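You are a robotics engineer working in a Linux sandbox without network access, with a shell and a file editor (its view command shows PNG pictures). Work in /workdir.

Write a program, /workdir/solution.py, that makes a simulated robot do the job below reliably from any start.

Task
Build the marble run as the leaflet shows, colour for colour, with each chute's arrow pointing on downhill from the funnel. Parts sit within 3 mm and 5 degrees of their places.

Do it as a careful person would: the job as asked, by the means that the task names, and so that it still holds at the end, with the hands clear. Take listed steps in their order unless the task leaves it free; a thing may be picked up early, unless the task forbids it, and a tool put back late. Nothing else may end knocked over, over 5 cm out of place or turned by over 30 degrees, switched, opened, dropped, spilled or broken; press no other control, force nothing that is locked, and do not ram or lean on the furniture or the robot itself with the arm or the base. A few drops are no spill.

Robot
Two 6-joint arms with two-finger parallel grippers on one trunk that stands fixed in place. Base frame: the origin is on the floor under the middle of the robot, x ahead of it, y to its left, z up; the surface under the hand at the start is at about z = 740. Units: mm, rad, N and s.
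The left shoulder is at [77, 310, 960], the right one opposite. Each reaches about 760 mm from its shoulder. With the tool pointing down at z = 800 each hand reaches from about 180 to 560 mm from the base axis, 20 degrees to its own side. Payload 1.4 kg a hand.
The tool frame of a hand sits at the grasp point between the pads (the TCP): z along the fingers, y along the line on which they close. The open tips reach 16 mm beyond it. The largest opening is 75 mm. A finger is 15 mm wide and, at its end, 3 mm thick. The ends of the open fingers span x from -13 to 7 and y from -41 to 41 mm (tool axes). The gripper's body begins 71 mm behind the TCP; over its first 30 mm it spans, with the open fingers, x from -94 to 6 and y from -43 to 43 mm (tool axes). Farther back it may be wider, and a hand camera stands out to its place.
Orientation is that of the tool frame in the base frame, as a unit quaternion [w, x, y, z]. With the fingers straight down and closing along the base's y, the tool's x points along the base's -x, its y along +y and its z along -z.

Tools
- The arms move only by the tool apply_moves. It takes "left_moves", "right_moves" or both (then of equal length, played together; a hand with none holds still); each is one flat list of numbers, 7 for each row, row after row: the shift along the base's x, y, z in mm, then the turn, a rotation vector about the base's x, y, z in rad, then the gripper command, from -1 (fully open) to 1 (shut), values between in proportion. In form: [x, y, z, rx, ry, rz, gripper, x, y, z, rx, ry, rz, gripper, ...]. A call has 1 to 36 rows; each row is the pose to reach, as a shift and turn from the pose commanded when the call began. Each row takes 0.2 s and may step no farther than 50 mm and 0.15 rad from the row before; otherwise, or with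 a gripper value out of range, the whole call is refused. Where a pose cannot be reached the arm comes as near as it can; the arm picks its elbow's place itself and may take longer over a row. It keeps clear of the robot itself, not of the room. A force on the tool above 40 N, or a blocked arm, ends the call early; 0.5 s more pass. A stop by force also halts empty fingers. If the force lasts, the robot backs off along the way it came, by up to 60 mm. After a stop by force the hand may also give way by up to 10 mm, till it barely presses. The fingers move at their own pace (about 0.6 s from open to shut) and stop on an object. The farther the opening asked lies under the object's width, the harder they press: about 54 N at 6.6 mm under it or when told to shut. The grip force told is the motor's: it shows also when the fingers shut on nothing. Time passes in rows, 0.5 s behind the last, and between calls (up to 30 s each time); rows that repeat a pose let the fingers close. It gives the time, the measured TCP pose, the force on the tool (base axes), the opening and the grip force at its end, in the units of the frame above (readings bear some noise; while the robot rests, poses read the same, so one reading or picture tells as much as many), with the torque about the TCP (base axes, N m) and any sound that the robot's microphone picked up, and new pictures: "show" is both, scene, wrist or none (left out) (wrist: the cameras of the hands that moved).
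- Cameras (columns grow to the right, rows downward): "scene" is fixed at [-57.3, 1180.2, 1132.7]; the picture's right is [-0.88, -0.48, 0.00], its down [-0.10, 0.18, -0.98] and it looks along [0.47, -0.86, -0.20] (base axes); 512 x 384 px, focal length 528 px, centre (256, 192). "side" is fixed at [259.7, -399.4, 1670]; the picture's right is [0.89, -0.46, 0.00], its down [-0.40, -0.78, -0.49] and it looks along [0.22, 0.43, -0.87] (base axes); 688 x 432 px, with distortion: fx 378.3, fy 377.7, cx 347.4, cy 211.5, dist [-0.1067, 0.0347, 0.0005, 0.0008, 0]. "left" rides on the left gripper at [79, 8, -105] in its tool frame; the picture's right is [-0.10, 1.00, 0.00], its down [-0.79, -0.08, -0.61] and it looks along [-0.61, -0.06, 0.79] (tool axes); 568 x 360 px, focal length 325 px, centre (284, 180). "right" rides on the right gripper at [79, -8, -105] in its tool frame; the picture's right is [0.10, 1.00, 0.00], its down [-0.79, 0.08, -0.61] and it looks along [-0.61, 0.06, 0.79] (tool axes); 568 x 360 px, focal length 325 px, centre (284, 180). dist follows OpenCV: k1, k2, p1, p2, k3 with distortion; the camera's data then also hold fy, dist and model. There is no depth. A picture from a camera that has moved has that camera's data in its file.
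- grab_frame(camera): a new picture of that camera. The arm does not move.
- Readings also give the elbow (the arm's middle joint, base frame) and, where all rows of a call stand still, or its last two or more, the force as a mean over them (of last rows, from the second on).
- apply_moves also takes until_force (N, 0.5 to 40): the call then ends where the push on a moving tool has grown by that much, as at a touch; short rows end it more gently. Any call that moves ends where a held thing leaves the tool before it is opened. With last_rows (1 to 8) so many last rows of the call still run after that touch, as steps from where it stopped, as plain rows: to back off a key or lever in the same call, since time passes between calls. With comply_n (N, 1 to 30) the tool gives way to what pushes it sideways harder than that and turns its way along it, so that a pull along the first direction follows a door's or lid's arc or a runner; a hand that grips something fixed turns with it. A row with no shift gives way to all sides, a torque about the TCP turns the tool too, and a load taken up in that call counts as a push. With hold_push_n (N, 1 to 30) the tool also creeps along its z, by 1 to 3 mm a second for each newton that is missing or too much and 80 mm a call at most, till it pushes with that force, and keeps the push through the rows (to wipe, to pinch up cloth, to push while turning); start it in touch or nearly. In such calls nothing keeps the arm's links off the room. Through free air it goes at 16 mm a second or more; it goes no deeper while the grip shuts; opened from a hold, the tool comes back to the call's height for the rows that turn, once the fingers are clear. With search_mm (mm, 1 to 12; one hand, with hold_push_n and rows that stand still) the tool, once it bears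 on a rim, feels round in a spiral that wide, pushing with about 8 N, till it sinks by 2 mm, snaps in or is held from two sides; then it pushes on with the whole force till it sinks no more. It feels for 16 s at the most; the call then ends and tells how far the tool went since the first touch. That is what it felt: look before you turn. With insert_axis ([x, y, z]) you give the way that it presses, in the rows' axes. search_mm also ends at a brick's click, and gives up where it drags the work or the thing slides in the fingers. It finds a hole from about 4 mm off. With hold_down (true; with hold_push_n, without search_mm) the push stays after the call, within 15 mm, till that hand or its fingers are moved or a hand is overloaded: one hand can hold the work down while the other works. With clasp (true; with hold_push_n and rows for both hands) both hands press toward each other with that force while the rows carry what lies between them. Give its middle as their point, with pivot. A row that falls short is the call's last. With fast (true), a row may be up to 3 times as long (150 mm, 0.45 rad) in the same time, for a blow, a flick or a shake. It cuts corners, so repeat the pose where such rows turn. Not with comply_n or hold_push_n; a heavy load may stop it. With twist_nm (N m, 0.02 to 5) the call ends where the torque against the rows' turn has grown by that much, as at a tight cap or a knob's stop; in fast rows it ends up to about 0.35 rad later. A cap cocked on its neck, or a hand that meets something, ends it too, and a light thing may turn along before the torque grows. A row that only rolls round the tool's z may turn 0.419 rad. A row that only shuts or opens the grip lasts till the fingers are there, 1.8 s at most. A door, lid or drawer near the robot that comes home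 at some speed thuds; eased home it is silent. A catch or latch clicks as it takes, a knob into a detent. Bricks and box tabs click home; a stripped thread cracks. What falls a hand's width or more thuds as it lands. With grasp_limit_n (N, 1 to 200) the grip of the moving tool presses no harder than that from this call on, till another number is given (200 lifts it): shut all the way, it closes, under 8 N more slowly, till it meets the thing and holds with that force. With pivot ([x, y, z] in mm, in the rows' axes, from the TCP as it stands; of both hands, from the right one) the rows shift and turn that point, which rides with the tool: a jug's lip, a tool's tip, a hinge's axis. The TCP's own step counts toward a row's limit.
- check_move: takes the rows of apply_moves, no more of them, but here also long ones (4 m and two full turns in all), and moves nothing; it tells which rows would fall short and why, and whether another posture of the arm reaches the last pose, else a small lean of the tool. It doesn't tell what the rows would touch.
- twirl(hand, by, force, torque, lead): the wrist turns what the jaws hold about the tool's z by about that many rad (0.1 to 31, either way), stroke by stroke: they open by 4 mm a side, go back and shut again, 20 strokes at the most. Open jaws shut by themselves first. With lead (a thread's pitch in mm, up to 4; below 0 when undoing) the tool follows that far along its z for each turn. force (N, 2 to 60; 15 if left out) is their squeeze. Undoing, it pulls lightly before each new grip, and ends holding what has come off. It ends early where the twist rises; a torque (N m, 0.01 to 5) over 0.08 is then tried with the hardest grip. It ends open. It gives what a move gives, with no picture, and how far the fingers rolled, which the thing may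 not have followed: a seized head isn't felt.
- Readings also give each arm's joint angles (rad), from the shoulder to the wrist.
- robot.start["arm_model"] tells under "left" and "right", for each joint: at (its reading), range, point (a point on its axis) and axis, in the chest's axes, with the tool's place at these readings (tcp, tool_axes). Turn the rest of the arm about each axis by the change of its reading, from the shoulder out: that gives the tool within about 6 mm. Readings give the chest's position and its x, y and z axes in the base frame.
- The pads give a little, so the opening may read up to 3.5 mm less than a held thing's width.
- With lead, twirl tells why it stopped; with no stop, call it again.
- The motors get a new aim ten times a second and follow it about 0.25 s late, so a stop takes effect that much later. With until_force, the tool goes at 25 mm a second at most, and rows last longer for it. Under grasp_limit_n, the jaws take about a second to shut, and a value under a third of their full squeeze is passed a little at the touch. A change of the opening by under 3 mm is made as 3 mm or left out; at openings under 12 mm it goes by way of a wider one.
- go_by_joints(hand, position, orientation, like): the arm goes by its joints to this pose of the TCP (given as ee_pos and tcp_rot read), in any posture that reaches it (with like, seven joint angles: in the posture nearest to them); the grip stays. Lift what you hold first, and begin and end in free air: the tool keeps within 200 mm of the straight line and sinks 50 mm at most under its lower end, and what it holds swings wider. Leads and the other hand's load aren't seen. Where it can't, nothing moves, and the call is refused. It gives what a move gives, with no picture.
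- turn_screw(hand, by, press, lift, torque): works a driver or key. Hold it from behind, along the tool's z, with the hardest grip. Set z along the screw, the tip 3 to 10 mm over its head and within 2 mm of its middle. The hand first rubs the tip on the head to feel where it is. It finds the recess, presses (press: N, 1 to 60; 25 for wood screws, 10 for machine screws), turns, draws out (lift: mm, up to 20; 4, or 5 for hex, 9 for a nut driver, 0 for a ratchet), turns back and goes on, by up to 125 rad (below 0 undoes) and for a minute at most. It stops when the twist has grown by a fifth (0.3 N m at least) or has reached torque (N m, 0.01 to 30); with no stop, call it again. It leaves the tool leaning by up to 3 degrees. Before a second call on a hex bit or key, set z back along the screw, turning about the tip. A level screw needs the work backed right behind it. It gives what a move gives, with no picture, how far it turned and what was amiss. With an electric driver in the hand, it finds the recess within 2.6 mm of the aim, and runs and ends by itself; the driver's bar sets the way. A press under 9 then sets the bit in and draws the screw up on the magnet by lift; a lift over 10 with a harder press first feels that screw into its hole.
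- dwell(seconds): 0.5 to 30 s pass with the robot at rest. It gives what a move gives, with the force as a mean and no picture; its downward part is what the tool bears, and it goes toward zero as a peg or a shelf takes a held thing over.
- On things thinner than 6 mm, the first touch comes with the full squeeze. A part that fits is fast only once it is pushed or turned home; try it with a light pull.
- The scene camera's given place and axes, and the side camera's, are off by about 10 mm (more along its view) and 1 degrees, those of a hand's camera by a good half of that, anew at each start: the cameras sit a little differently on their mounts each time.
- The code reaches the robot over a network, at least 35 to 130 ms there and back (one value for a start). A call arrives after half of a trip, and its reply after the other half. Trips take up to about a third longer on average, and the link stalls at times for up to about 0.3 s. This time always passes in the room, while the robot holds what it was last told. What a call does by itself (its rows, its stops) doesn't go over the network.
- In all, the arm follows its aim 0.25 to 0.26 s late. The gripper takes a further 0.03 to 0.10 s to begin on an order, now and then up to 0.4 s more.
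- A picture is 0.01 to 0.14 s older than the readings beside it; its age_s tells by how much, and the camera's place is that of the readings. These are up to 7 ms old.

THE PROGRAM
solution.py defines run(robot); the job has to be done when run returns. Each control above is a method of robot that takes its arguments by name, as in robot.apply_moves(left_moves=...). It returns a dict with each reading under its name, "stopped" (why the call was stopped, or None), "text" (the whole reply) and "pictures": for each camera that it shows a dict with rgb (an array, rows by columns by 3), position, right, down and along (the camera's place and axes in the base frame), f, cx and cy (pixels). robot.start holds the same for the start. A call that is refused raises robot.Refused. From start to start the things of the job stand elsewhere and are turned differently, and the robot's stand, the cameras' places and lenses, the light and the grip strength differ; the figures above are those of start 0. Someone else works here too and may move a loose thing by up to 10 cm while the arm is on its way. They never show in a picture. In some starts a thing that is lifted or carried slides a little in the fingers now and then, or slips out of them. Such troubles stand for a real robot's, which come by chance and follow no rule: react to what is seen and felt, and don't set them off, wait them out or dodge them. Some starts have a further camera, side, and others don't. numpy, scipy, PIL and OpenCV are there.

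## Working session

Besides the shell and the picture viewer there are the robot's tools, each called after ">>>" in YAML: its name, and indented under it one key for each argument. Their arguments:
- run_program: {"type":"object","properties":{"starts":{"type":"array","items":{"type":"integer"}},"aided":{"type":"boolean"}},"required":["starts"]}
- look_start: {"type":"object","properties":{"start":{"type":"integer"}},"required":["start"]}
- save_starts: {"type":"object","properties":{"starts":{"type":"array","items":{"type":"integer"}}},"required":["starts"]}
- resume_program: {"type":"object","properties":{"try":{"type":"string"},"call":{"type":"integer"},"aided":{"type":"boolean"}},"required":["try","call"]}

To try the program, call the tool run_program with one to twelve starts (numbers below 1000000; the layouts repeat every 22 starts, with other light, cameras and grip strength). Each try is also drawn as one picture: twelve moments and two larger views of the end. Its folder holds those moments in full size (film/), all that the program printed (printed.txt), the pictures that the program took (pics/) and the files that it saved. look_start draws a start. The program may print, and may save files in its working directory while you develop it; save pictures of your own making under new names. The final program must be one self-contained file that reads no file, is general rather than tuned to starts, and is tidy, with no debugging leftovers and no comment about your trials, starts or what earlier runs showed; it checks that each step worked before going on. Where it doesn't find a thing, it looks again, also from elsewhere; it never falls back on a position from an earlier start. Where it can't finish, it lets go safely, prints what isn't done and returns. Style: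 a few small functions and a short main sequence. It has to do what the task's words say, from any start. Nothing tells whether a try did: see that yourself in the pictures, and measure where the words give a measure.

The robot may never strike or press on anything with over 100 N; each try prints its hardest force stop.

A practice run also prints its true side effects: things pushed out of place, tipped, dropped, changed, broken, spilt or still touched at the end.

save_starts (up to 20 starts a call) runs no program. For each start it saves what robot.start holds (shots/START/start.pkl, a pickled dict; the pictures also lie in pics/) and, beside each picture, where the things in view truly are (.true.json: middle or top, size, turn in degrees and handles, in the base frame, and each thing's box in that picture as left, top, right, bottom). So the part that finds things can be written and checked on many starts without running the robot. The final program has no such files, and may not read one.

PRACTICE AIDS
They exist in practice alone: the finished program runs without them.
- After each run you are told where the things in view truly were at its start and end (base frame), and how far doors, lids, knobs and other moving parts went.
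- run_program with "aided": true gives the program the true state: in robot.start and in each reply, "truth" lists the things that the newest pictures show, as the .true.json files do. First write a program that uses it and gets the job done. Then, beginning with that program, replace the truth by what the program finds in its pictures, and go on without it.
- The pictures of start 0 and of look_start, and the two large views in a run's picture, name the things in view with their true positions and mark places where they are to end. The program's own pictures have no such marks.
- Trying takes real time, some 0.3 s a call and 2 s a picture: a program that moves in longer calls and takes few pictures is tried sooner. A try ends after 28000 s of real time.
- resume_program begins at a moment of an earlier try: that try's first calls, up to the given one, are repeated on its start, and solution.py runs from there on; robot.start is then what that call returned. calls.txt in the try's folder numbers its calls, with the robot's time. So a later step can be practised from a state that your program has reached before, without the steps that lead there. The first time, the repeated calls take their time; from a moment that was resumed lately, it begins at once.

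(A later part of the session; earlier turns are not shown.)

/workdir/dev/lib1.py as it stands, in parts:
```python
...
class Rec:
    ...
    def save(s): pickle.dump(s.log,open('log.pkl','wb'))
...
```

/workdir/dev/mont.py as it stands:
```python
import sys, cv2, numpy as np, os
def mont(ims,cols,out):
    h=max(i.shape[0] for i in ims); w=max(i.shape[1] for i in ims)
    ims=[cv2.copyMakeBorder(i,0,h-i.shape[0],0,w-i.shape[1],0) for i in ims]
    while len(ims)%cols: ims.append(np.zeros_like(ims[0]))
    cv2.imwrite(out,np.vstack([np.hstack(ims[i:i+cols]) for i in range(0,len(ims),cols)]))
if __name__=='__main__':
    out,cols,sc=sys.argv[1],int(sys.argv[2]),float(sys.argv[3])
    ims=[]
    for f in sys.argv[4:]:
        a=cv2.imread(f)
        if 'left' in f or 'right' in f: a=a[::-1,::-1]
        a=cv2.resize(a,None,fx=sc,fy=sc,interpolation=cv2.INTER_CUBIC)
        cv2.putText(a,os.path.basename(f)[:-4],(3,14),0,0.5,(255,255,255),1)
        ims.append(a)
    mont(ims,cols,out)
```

View /workdir/tmp/m.png

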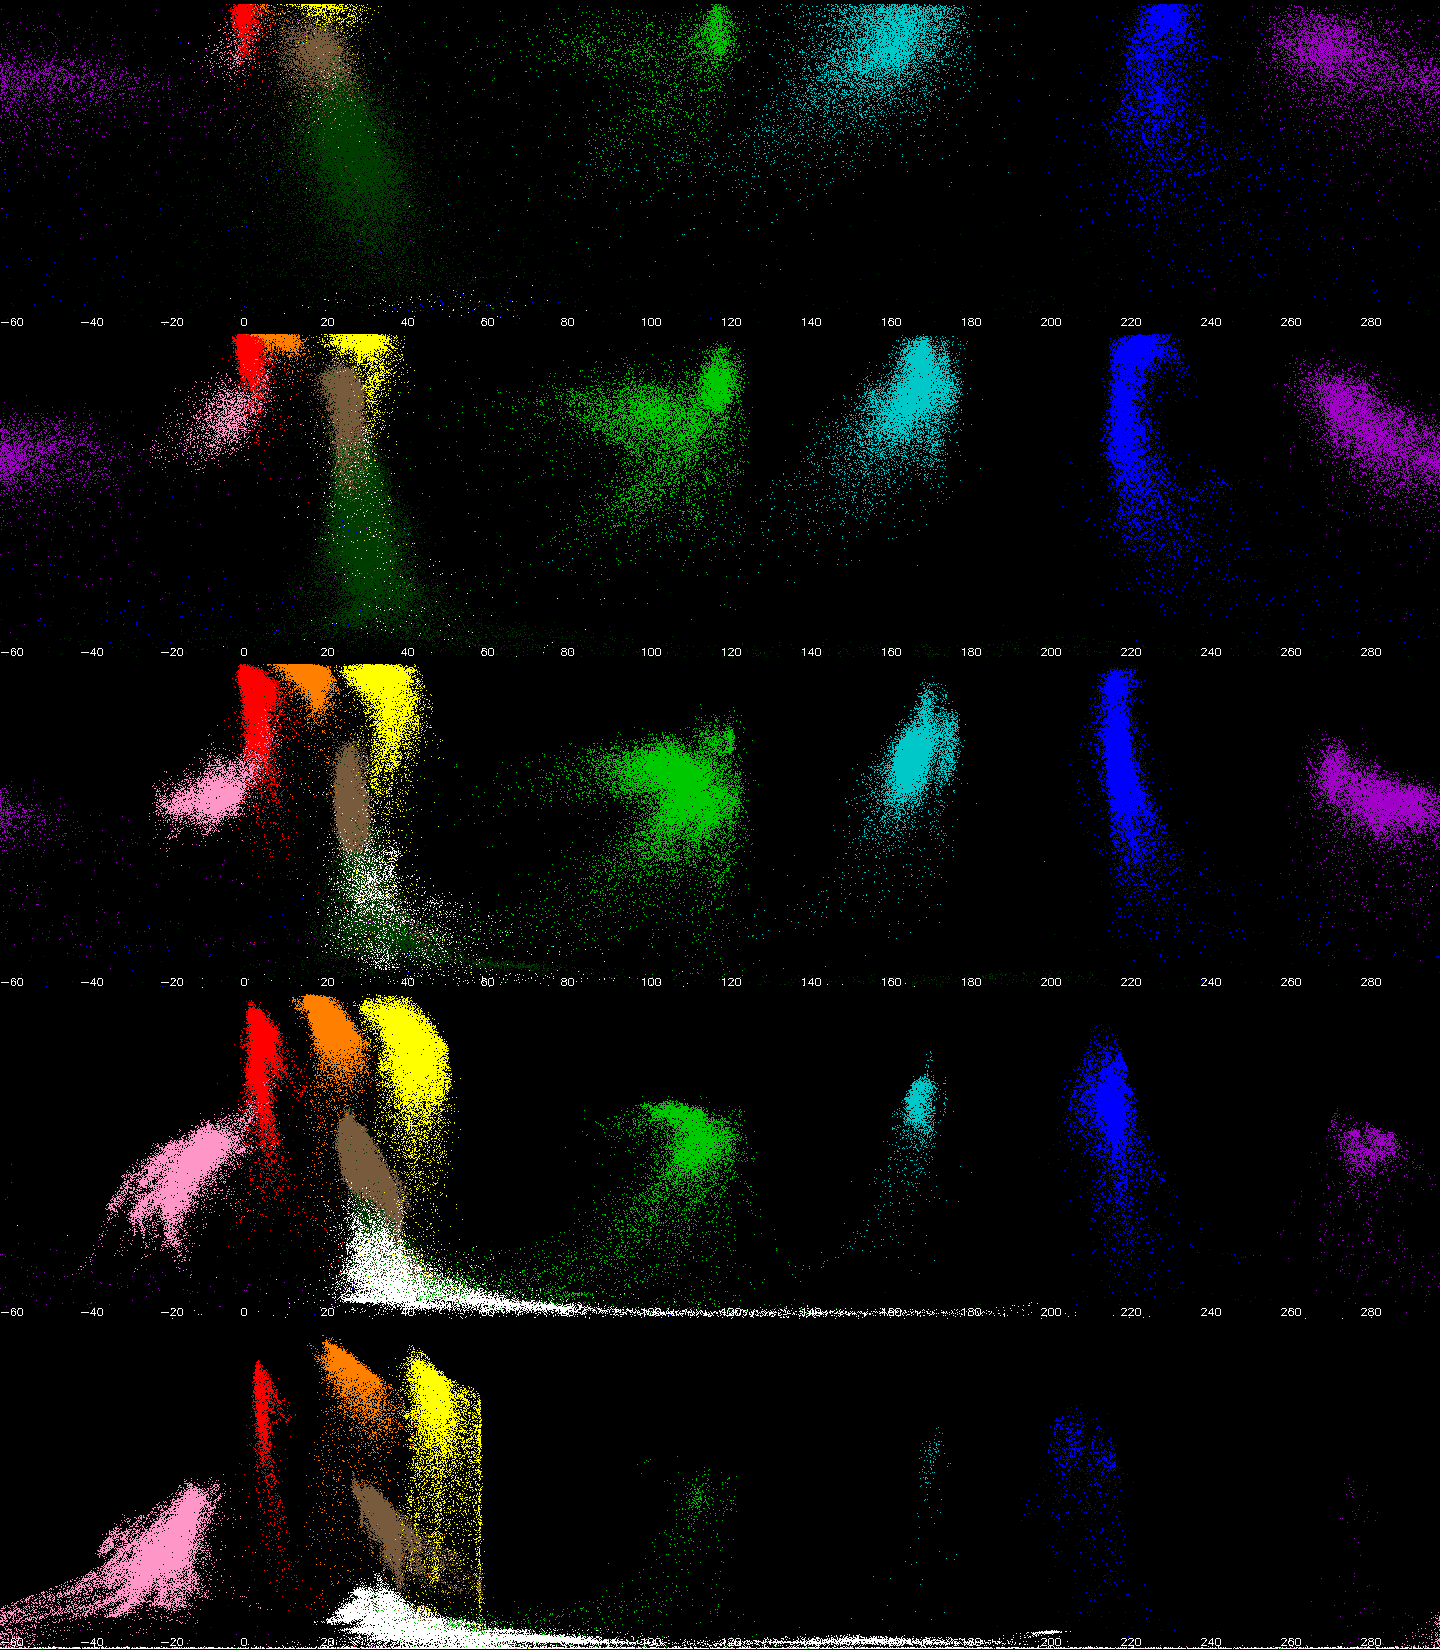

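```bash
cd /workdir && cat > dev/c3.py <<'E'
import numpy as np,pickle
from scipy.optimize import minimize
np.set_printoptions(precision=3,suppress=True,linewidth=200)
D=np.load('tmp/px.npy'); rng=np.random.default_rng(0)
y=D[:,3].astype(int); keep=(y!=10); D=D[keep]; y=y[keep]; y[y==11]=8
# balance over classes and starts
w=np.zeros(len(y))
for c in range(10):
    for s in np.unique(D[:,4]):
        m=(y==c)&(D[:,4]==s)
        if m.any(): w[m]=min(m.sum(),1500)/m.sum()
    w[y==c]*=(3 if c==9 else 2 if c==8 else 1)/w[y==c].sum()
i=rng.choice(len(y),120000,p=w/w.sum()); X=D[i,:3].astype(float)/255; y=y[i]
X*=np.exp(rng.normal(0,.02,X.shape)); X=np.clip(X,0,1)
def f1(X): s=np.sqrt(X+.01); return np.c_[s,np.ones(len(X))]
def f2(X): s=np.sqrt(X+.01); return np.c_[s,X,np.ones(len(X))]
def f3(X): s=np.log(X+.05); return np.c_[s,X,np.ones(len(X))]
def f4(X): s=X/(X.max(1,keepdims=True)+.03); return np.c_[s,X,np.ones(len(X))]
def f5(X): s=X/(X.sum(1,keepdims=True)+.05); return np.c_[s,np.sqrt(X),np.ones(len(X))]
for f in (f1,f2,f3,f4,f5):
    F=f(X); mu=F.mean(0); mu[-1]=0; Lc=np.linalg.cholesky((F-mu).T@(F-mu)/len(F)); A=np.linalg.inv(Lc).T; Fw=(F-mu)@A; Y=np.eye(10)[y]
    def loss(W):
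        W=W.reshape(-1,10); z=Fw@W; z-=z.max(1,keepdims=True); p=np.exp(z); p/=p.sum(1,keepdims=True)
        py=p[np.arange(len(y)),y]; k=py/(py+.01); Wr=(A@W)[:-1]
        g=Fw.T@((p-Y)*k[:,None])/len(y); g+=A[:-1].T@(2*2e-7*Wr)
        return -np.log(py+.01).mean()+2e-7*(Wr**2).sum(),g.ravel()
    W0=np.linalg.lstsq(Fw,Y*5,rcond=None)[0]
    s=minimize(loss,W0.ravel(),jac=True,method='L-BFGS-B',options=dict(maxiter=500)); W=A@s.x.reshape(-1,10); W[-1]-=mu@W
    pr=(F@W).argmax(1); print(f.__name__,s.fun,[round((pr[y==c]==c).mean(),3) for c in range(10)])
    np.save('tmp/W_%s.npy'%f.__name__,W-W[:,9:])
E
OPENBLAS_NUM_THREADS=2 python3 dev/c3.py
```

```text
f1 0.14056558722487295 [np.float64(0.969), np.float64(0.956), np.float64(0.935), np.float64(0.936), np.float64(0.992), np.float64(0.988), np.float64(0.988), np.float64(0.964), np.float64(0.941), np.float64(0.983)]
f2 0.11561024015427793 [np.float64(0.978), np.float64(0.968), np.float64(0.958), np.float64(0.941), np.float64(0.992), np.float64(0.99), np.float64(0.99), np.float64(0.974), np.float64(0.943), np.float64(0.982)]
f3 0.0973962815267755 [np.float64(0.978), np.float64(0.972), np.float64(0.953), np.float64(0.943), np.float64(0.992), np.float64(0.992), np.float64(0.99), np.float64(0.975), np.float64(0.942), np.float64(0.981)]
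f4 0.09975038703746511 [np.float64(0.978), np.float64(0.971), np.float64(0.958), np.float64(0.943), np.float64(0.992), np.float64(0.992), np.float64(0.991), np.float64(0.976), np.float64(0.942), np.float64(0.982)]
f5 0.11156178106575186 [np.float64(0.976), np.float64(0.969), np.float64(0.957), np.float64(0.939), np.float64(0.993), np.float64(0.991), np.float64(0.99), np.float64(0.971), np.float64(0.943), np.float64(0.984)]
```

```bash
cd /workdir && cat > dev/c4.py <<'E'
import sys; sys.path.insert(0,'dev')
import numpy as np,pickle,cv2
from mont import mont
np.set_printoptions(precision=1,suppress=True,linewidth=200)
W=np.load('tmp/W_f3.npy'); print(W.T)
data=pickle.load(open('tmp/labelled.pkl','rb'))
cols=np.array([(0,0,255),(0,128,255),(0,255,255),(0,200,0),(200,200,0),(255,0,0),(200,0,160),(200,150,255),(200,200,200),(30,45,60)])
ims=[]
pics=[data[i]['cam']['rgb'] for i in (3,80,100,130,150,205,230,245)]
L=pickle.load(open('runs/007_start0/log.pkl','rb')); pics.append([e[2]['pictures']['left']['rgb'] for e in L[1:] if e[2].get('pictures')][7])
L=pickle.load(open('runs/010_start0/log.pkl','rb')); pics.append(L[-1][2]['pictures']['left']['rgb'])
for a in pics:
    X=cv2.GaussianBlur(a.astype(np.float32)/255,(0,0),.7); z=np.log(X+.05)@W[:3]+X@W[3:6]+W[6]; p=np.exp(z-z.max(2,keepdims=True)); p/=p.sum(2,keepdims=True)
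    ims+=[a[::-1,::-1,::-1],(p@cols).astype(np.uint8)[::-1,::-1]]
mont([cv2.resize(i,None,fx=.8,fy=.8,interpolation=cv2.INTER_AREA) for i in ims],4,'tmp/m.png')
E
python3 dev/c4.py
```

```text
[[ 25.1 -37.8   9.3  31.5 -21.3  10.8 -28.9]
 [ 18.5 -20.4  -9.   29.7  15.8  -6.3 -47.8]
 [ -5.3  16.  -20.3 -13.4  45.5  -4.4 -31. ]
 [-37.4  49.3  -7.4 -28.8 -13.1  32.6  13.9]
 [-53.1  31.1  23.5 -28.6  -0.8  16.7  12.8]
 [-37.2 -15.1  56.9 -32.3 -21.2  32.2  20.4]
 [-10.6 -40.2  50.5 -13.5 -33.7  43.9   6.4]
 [ 25.1 -37.5  17.7  -2.2 -54.4  62.2  -1.4]
 [-17.9  15.1   4.1 -24.9 -23.4  44.1  13.8]
 [  0.    0.    0.    0.    0.    0.    0. ]]
```

View /workdir/tmp/m.png

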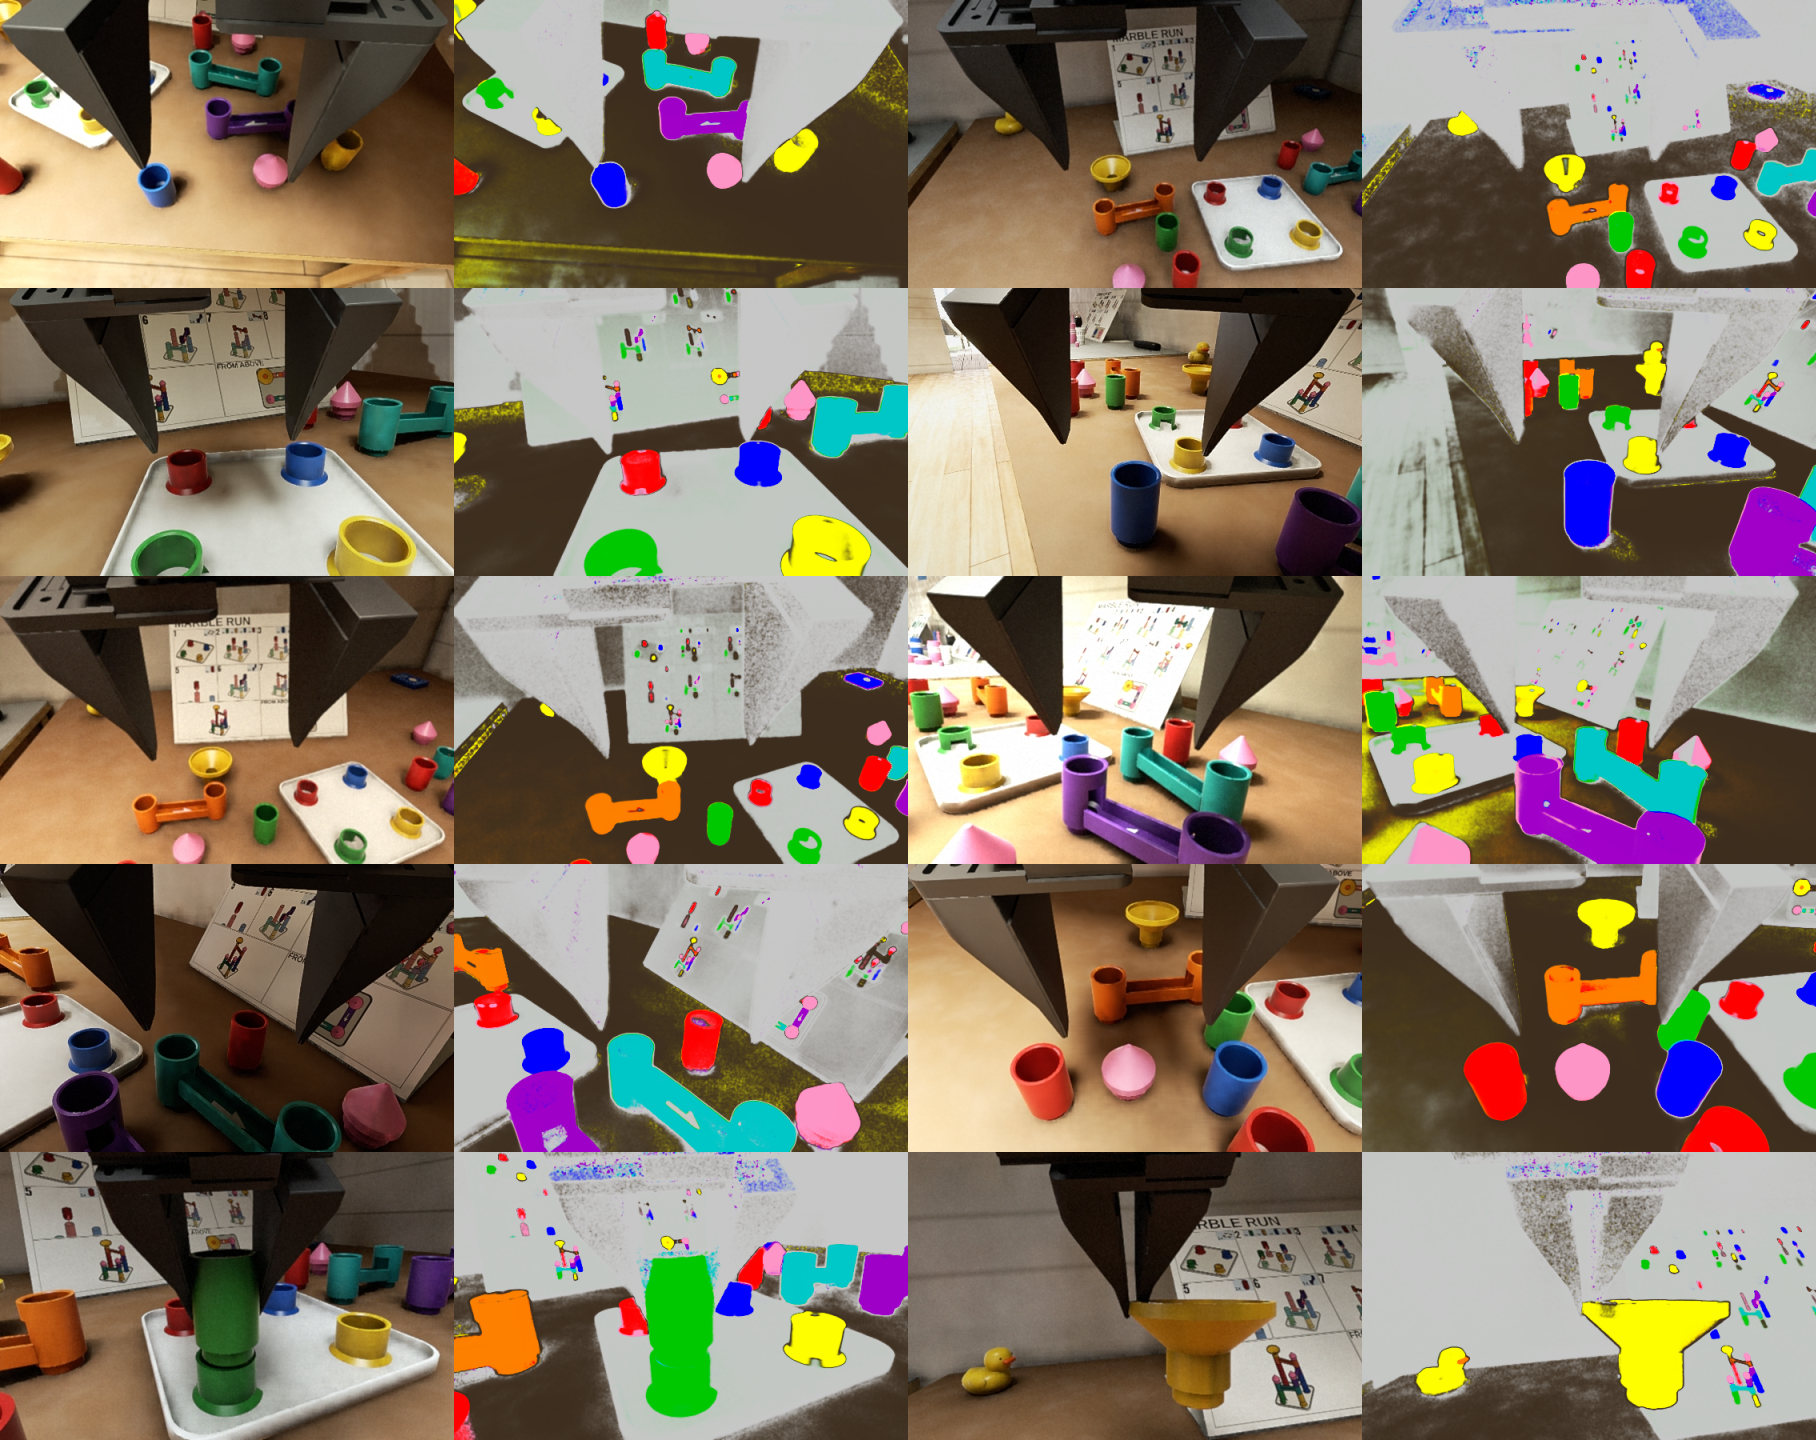

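```bash
cd /workdir; ls; ls dev tmp; cat dev/kin.py; cat dev/vis0.py
```

```text
dev
pics
runs
shots
solution.py
start0
tmp
dev:
an3.py
c1.py
c2.py
c3.py
c4.py
e1.py
e2.py
e3.py
e4.py
e5.py
e6.py
e7.py
explib.py
f1.py
f2.py
f3.py
f4.py
k1.py
kin.py
lay.py
lib1.py
mk.sh
mont.py
ov.py
t1.py
t2.py
t3.py
vis0.py

tmp:
W_f1.npy
W_f2.npy
W_f3.npy
W_f4.npy
W_f5.npy
a.png
b.png
data.pkl
data2.pkl
finger.pkl
fit_0.png
fit_1.png
fit_12.png
fit_14.png
fit_17.png
fit_20.png
fit_26.png
fit_3.png
labelled.pkl
m.png
mount.pkl
o1
o2
px.npy
side0.png
side1.png
t1.txt
import numpy as np, pickle
from scipy.spatial.transform import Rotation as Rot
def rot(v): return Rot.from_rotvec(v).as_matrix()
def rvec(R): return Rot.from_matrix(R).as_rotvec()
J=[0,1,3,4,5,6]
class Kin:
    def __init__(s,start,hand):
        m=start['arm_model'][hand]
        s.at=np.array(m['at'])[J]; s.lim=np.array(m['range'])[J]
        s.pt=np.array(m['point'])[J]+start['chest position']; s.ax=np.array(m['axis'])[J]
        s.ax/=np.linalg.norm(s.ax,axis=1)[:,None]
        s.tcp=np.array(m['tcp'])+start['chest position']; s.R=Rot.from_matrix(np.array(m['tool_axes']).T).as_matrix()
    def fk(s,q):
        R=np.eye(3); t=np.zeros(3); pts=[]; axs=[]
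        for p,a,d in zip(s.pt,s.ax,q-s.at):
            pts.append(R@p+t); axs.append(R@a)
            Ri=rot(a*d); t=t+R@(p-Ri@p); R=R@Ri
        return R@s.tcp+t, R@s.R, np.array(pts), np.array(axs)
    def ik(s,p,R,q=None):
        q=s.at.copy() if q is None else q.copy()
        for i in range(60):
            pp,RR,pts,axs=s.fk(q)
            e=np.r_[p-pp,200*rvec(R@RR.T)]
            if np.linalg.norm(e)<0.01: break
            Jm=np.vstack([np.cross(axs,pp-pts).T,200*axs.T])
            dq=np.linalg.solve(Jm.T@Jm+25*np.eye(6),Jm.T@e)
            dq*=min(1,0.4/np.abs(dq).max())
            q=np.clip(q+dq,s.lim[:,0],s.lim[:,1])
        return q,np.linalg.norm(e)
def aim(head,pitch,roll=0):
    return rot([0,0,head])@rot([0,-pitch,0])@np.diag([-1.,1,-1])@rot([0,0,roll])
if __name__=='__main__':
    st=pickle.load(open('shots/0/start.pkl','rb'))
    np.set_printoptions(precision=2,suppress=True)
    for h in ('left','right'):
        k=Kin(st,h)
        p,R,pts,axs=k.fk(np.array([0,0,np.pi/2,np.pi/2,np.pi/2,0]))
        print(p,R,pts,axs,sep='\n')
    k=Kin(st,'left')
    for z in (790,860,920,990):
        row=[]
        for th in (0,20,30,40,45,50,55,60,65,70,80):
            r=400;q=None
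            while True:
                q,e=k.ik(np.array([60+r+2,300,z]),aim(0,np.radians(th)),q)
                if e>0.5 and r>560: break
                if e>0.5 and th<20: break
                r+=2
            row.append((th,r))
        print(z,row)
import numpy as np, cv2, pickle
from kin import *
GAMMA=[2.2]
COL=['red','orange','yellow','green','teal','blue','purple','pink','white']
A=np.linspace(0,2*np.pi,72,endpoint=False)
def lathe(prof,x=0,y=0):
    return np.vstack([np.c_[x+r*np.cos(A),y+r*np.sin(A),np.full(len(A),z)] for r,z in prof])
G=dict(rs=14.3,hs=10.,r=17.8,h=58.,tn=22.,tb=30.3,tr=21.9,tt=2.1,th=55.8,fs=34.,fb=50.,fr=39.9,fh=58.2,tw=12.5,t0=24.7,t1=38.3,t2=13.7,t3=27.3,sf=22.3,sz=3.4,sz2=7.5,sh=29.8,ph=14.5,pr=18.,pw=94.3,sp=55.,cs=55.)
def pieces(name,g=G):
    c,k=name.split()[0],name.split()[-1]
    sp=lambda x=0:lathe([(g['rs'],0),(g['rs'],g['hs'])],x)
    tube=lambda x=0:lathe([(g['r'],g['hs']),(g['r'],g['h'])],x)
    if k=='column': P=[sp(),tube()]
    if k=='turret': P=[sp(),lathe([(g['r'],g['hs']),(g['r'],g['tn'])]),lathe([(g['tr'],g['tn']),(g['tr'],g['tb']),(g['tt'],g['th'])])]
    if k=='funnel': P=[sp(),lathe([(g['r'],g['hs']),(g['r'],g['fs'])]),lathe([(g['r'],g['fs']),(g['fr'],g['fb']),(g['fr'],g['fh'])])]
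    if k=='chute':
        s=g['cs']
        P=[sp(-s),sp(s),tube(-s),tube(s),np.array([[x,y,z] for x,zs in ((-42,(g['t0'],g['t1'])),(42,(g['t2'],g['t3']))) for z in zs for y in (-g['tw'],g['tw'])])]
    if k=='base':
        w=g['pw']-g['pr']
        out=[('white',np.vstack([lathe([(g['pr'],0),(g['pr'],g['ph'])],x,y) for x in (-w,w) for y in (-w,w)]))]
        s=g['sp']
        for c,x,y in (('red',-s,s),('blue',s,s),('yellow',s,-s),('green',-s,-s)):
            out+=[(c,lathe([(g['sf'],g['sz']),(g['r'],g['sz2'])],x,y)),(c,lathe([(g['r'],g['sz2']),(g['r'],g['sh'])],x,y))]
        return out
    return [(c,p) for p in P]
class Thing:
    def __init__(s,name,p,R): s.name=name; s.p=np.array(p,float); s.R=R; s.pieces=pieces(name)
def from_truth(t):
    return Thing(t['name'],[*t['centre'][:2],t['foot_top_z'][0]],rot([0,0,np.radians(t['yaw'])]))
class Cam:
    def __init__(s,pic):
        s.p=np.array(pic['position'],float); s.R=Rot.from_matrix(np.c_[pic['right'],pic['down'],pic['along']]).as_matrix()
        s.f=pic['f']; s.c=np.array([pic['cx'],pic['cy']])-.5; s.rgb=pic['rgb']; s.size=s.rgb.shape[:2]
    def project(s,X):
        Y=(X-s.p)@s.R
        return s.c+s.f*Y[:,:2]/Y[:,2:],Y[:,2]
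HUE=dict(red=(-3,11,.62),orange=(22,12,.78),yellow=(47,11,.66),green=(120,35,.35),teal=(172,22,.35),blue=(218,22,.35),purple=(280,25,.35),pink=(-22,18,.25))
def classes(rgb):
    hsv=cv2.cvtColor(cv2.GaussianBlur(rgb.astype(np.float32)/255,(0,0),.6),cv2.COLOR_RGB2HSV)
    h,s,v=hsv[...,0],hsv[...,1],hsv[...,2]
    sg=lambda x:1/(1+np.exp(-np.clip(x,-20,20)))
    out={}
    for c,(m,w,s0) in HUE.items():
        out[c]=sg((w-np.abs((h-m+180)%360-180))/2)*sg((s-s0)/.03)*sg((v-.09)/.015)
    out['white']=sg((.3-s)/.03)*sg((v-.4)/.04)
    return out
def render(cam,things):
    items=[]
    for i,t in enumerate(things):
        for c,P in t.pieces:
            X=P@t.R.T+t.p; uv,z=cam.project(X)
            if z.min()<25: continue
            if (uv.max(0)<0).any() or (uv.min(0)>cam.size[::-1]).any(): continue
            h=cv2.convexHull(uv.astype(np.float32),returnPoints=False)[:,0]
            items.append((np.linalg.norm(X.mean(0)-cam.p)+(1e4 if c=='white' else 0),i,c,uv[h],X[h],P[h]))
    items.sort(key=lambda a:-a[0])
    lab=np.full(cam.size,-1,np.int16)
    for k,it in enumerate(items): cv2.fillConvexPoly(lab,np.round(it[3]*16).astype(np.int32),k,shift=4)
    return items,lab
def contour(cam,things,block=None,step=3.):
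    items,lab=render(cam,things)
    own=np.array([it[1] for it in items]+[-1]); col=np.array([COL.index(it[2]) for it in items]+[-1])
    H,W=cam.size; out=[]
    for k,(d,i,c,uv,X,P) in enumerate(items):
        e=np.roll(uv,-1,0)-uv; L=np.linalg.norm(e,axis=1); cum=np.r_[0,np.cumsum(L)]
        s=np.arange(0,cum[-1]-1e-3,max(step,cum[-1]/400)); j=np.searchsorted(cum,s,'right')-1; f=((s-cum[j])/L[j])[:,None]
        Xs=X[j]*(1-f)+np.roll(X,-1,0)[j]*f
        p,_=cam.project(Xs); n=np.c_[e[j,1],-e[j,0]]/L[j,None]
        ok=(p>4).all(1)&(p<(W-5,H-5)).all(1); p,n,Xs=p[ok],n[ok],Xs[ok]
        at=lambda m,o:m[tuple(np.round(p+o*n).astype(int).T[::-1])]
        a,b=at(lab,-1.5),at(lab,2.5)
        ok=(col[a]==col[k])&(own[a]==i)&(col[b]!=col[k])&(b<k)
        if block is not None: ok&=at(block,0)==0
        out.append(np.c_[p,n,Xs,np.full(len(p),i),np.full(len(p),col[k]),col[b]][ok])
    return np.vstack(out) if out else np.zeros((0,10))
def sample(img,p,n,t):
    m=(p[:,None]+t[None,:,None]*n[:,None]).astype(np.float32)
    return cv2.remap(img,m,None,cv2.INTER_LINEAR,borderMode=cv2.BORDER_REPLICATE)
def edges(cam,prob,C,reach):
    p,n=C[:,:2],C[:,2:4]; w=3
    t=np.arange(-reach-w,reach+w+.1,.5); pr=np.zeros((len(C),len(t)),np.float32)
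    for ci in np.unique(C[:,8]).astype(int):
        m=C[:,8]==ci; pr[m]=sample(prob[COL[ci]],p[m],n[m],t)
    cs=np.cumsum(np.c_[np.zeros(len(C)),pr],1); k=2*w
    i=np.arange(k,len(t)-k)
    sc=((cs[:,i]-cs[:,i-k])-(cs[:,i+k+1]-cs[:,i+1]))/k
    best=np.argmax(sc*(1-.3*(t[i]/reach)**2),1); q=sc[np.arange(len(C)),best]; d=t[i][best]
    tt=np.arange(-2.5,2.51,.25)
    rgb=sample(255*(cam.rgb.astype(np.float32)/255)**GAMMA[0],p+d[:,None]*n,n,tt)
    fg,bg=rgb[:,:2].mean(1),rgb[:,-2:].mean(1); u=fg-bg
    a=np.clip(np.einsum('ijk,ik->ij',rgb-bg[:,None],u)/((u*u).sum(1)[:,None]+1e-3),0,1)
    d=d-2.5+.25*(a.sum(1)-.5*a[:,0]-.5*a[:,-1])
    return d,q,np.linalg.norm(255*((fg/255)**(1/GAMMA[0])-(bg/255)**(1/GAMMA[0])),axis=1)
def jac(cam,C):
    X=C[:,4:7]; n=C[:,2:4]; Y=(X-cam.p)@cam.R
    g=np.c_[n,-(n*Y[:,:2]).sum(1)/Y[:,2]]*cam.f/Y[:,2:]
    return g@cam.R.T
def coarse(cam,prob,things,r=60):
    items,lab=render(cam,things)
    col=np.array([COL.index(it[2]) for it in items]+[-1])[lab]
    sc=0
    for i,c in enumerate(COL[:-1]):
        m=(col==i).astype(np.float32)
        if m.any(): sc=sc+cv2.matchTemplate(cv2.copyMakeBorder(prob[c].astype(np.float32),r,r,r,r,0),m,cv2.TM_CCORR)
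    y,x=np.unravel_index(np.argmax(sc),sc.shape)
    cam.R=cam.R@rot(np.array([y-r,-(x-r),0])/cam.f)
def fitcam(cam,prob,things,block=None,rough=True):
    p0,R0=cam.p.copy(),cam.R.copy()
    if rough: coarse(cam,prob,things)
    for reach in (20,20,14,10,7,5,3,3,2)[0 if rough else 2:]:
        C=contour(cam,things,block)
        d,q,con=edges(cam,prob,C,reach); ok=q>.4; C,d=C[ok],d[ok]
        g=jac(cam,C); Jm=-np.c_[g,np.cross(C[:,4:7]-cam.p,g)]
        x=np.zeros(6); pri=np.diag(1/np.array([10,10,10,.08,.08,.08])**2); x0=np.r_[cam.p-p0,rvec(cam.R@R0.T)]
        sg=reach/4
        for it in range(4):
            r=d-Jm@x; w=1/(1+(r/sg)**2)/(4*sg**2)
            H=Jm.T@(Jm*w[:,None])+pri
            x=np.linalg.solve(H,Jm.T@(w*d)-pri@x0)
        cam.p=cam.p+x[:3]; cam.R=rot(x[3:])@cam.R
    return C,d-Jm@x,np.sqrt(np.diag(np.linalg.inv(H)))
def draw(cam,things,block=None,sc=2,C=None):
    im=cv2.resize(cam.rgb[:,:,::-1],None,fx=sc,fy=sc,interpolation=cv2.INTER_CUBIC)
    C=contour(cam,things,block) if C is None else C
    for p in C[:,:2]: im[int((p[1]+.5)*sc),int((p[0]+.5)*sc)]=(255,255,0)
    return np.ascontiguousarray(im[::-1,::-1])
```

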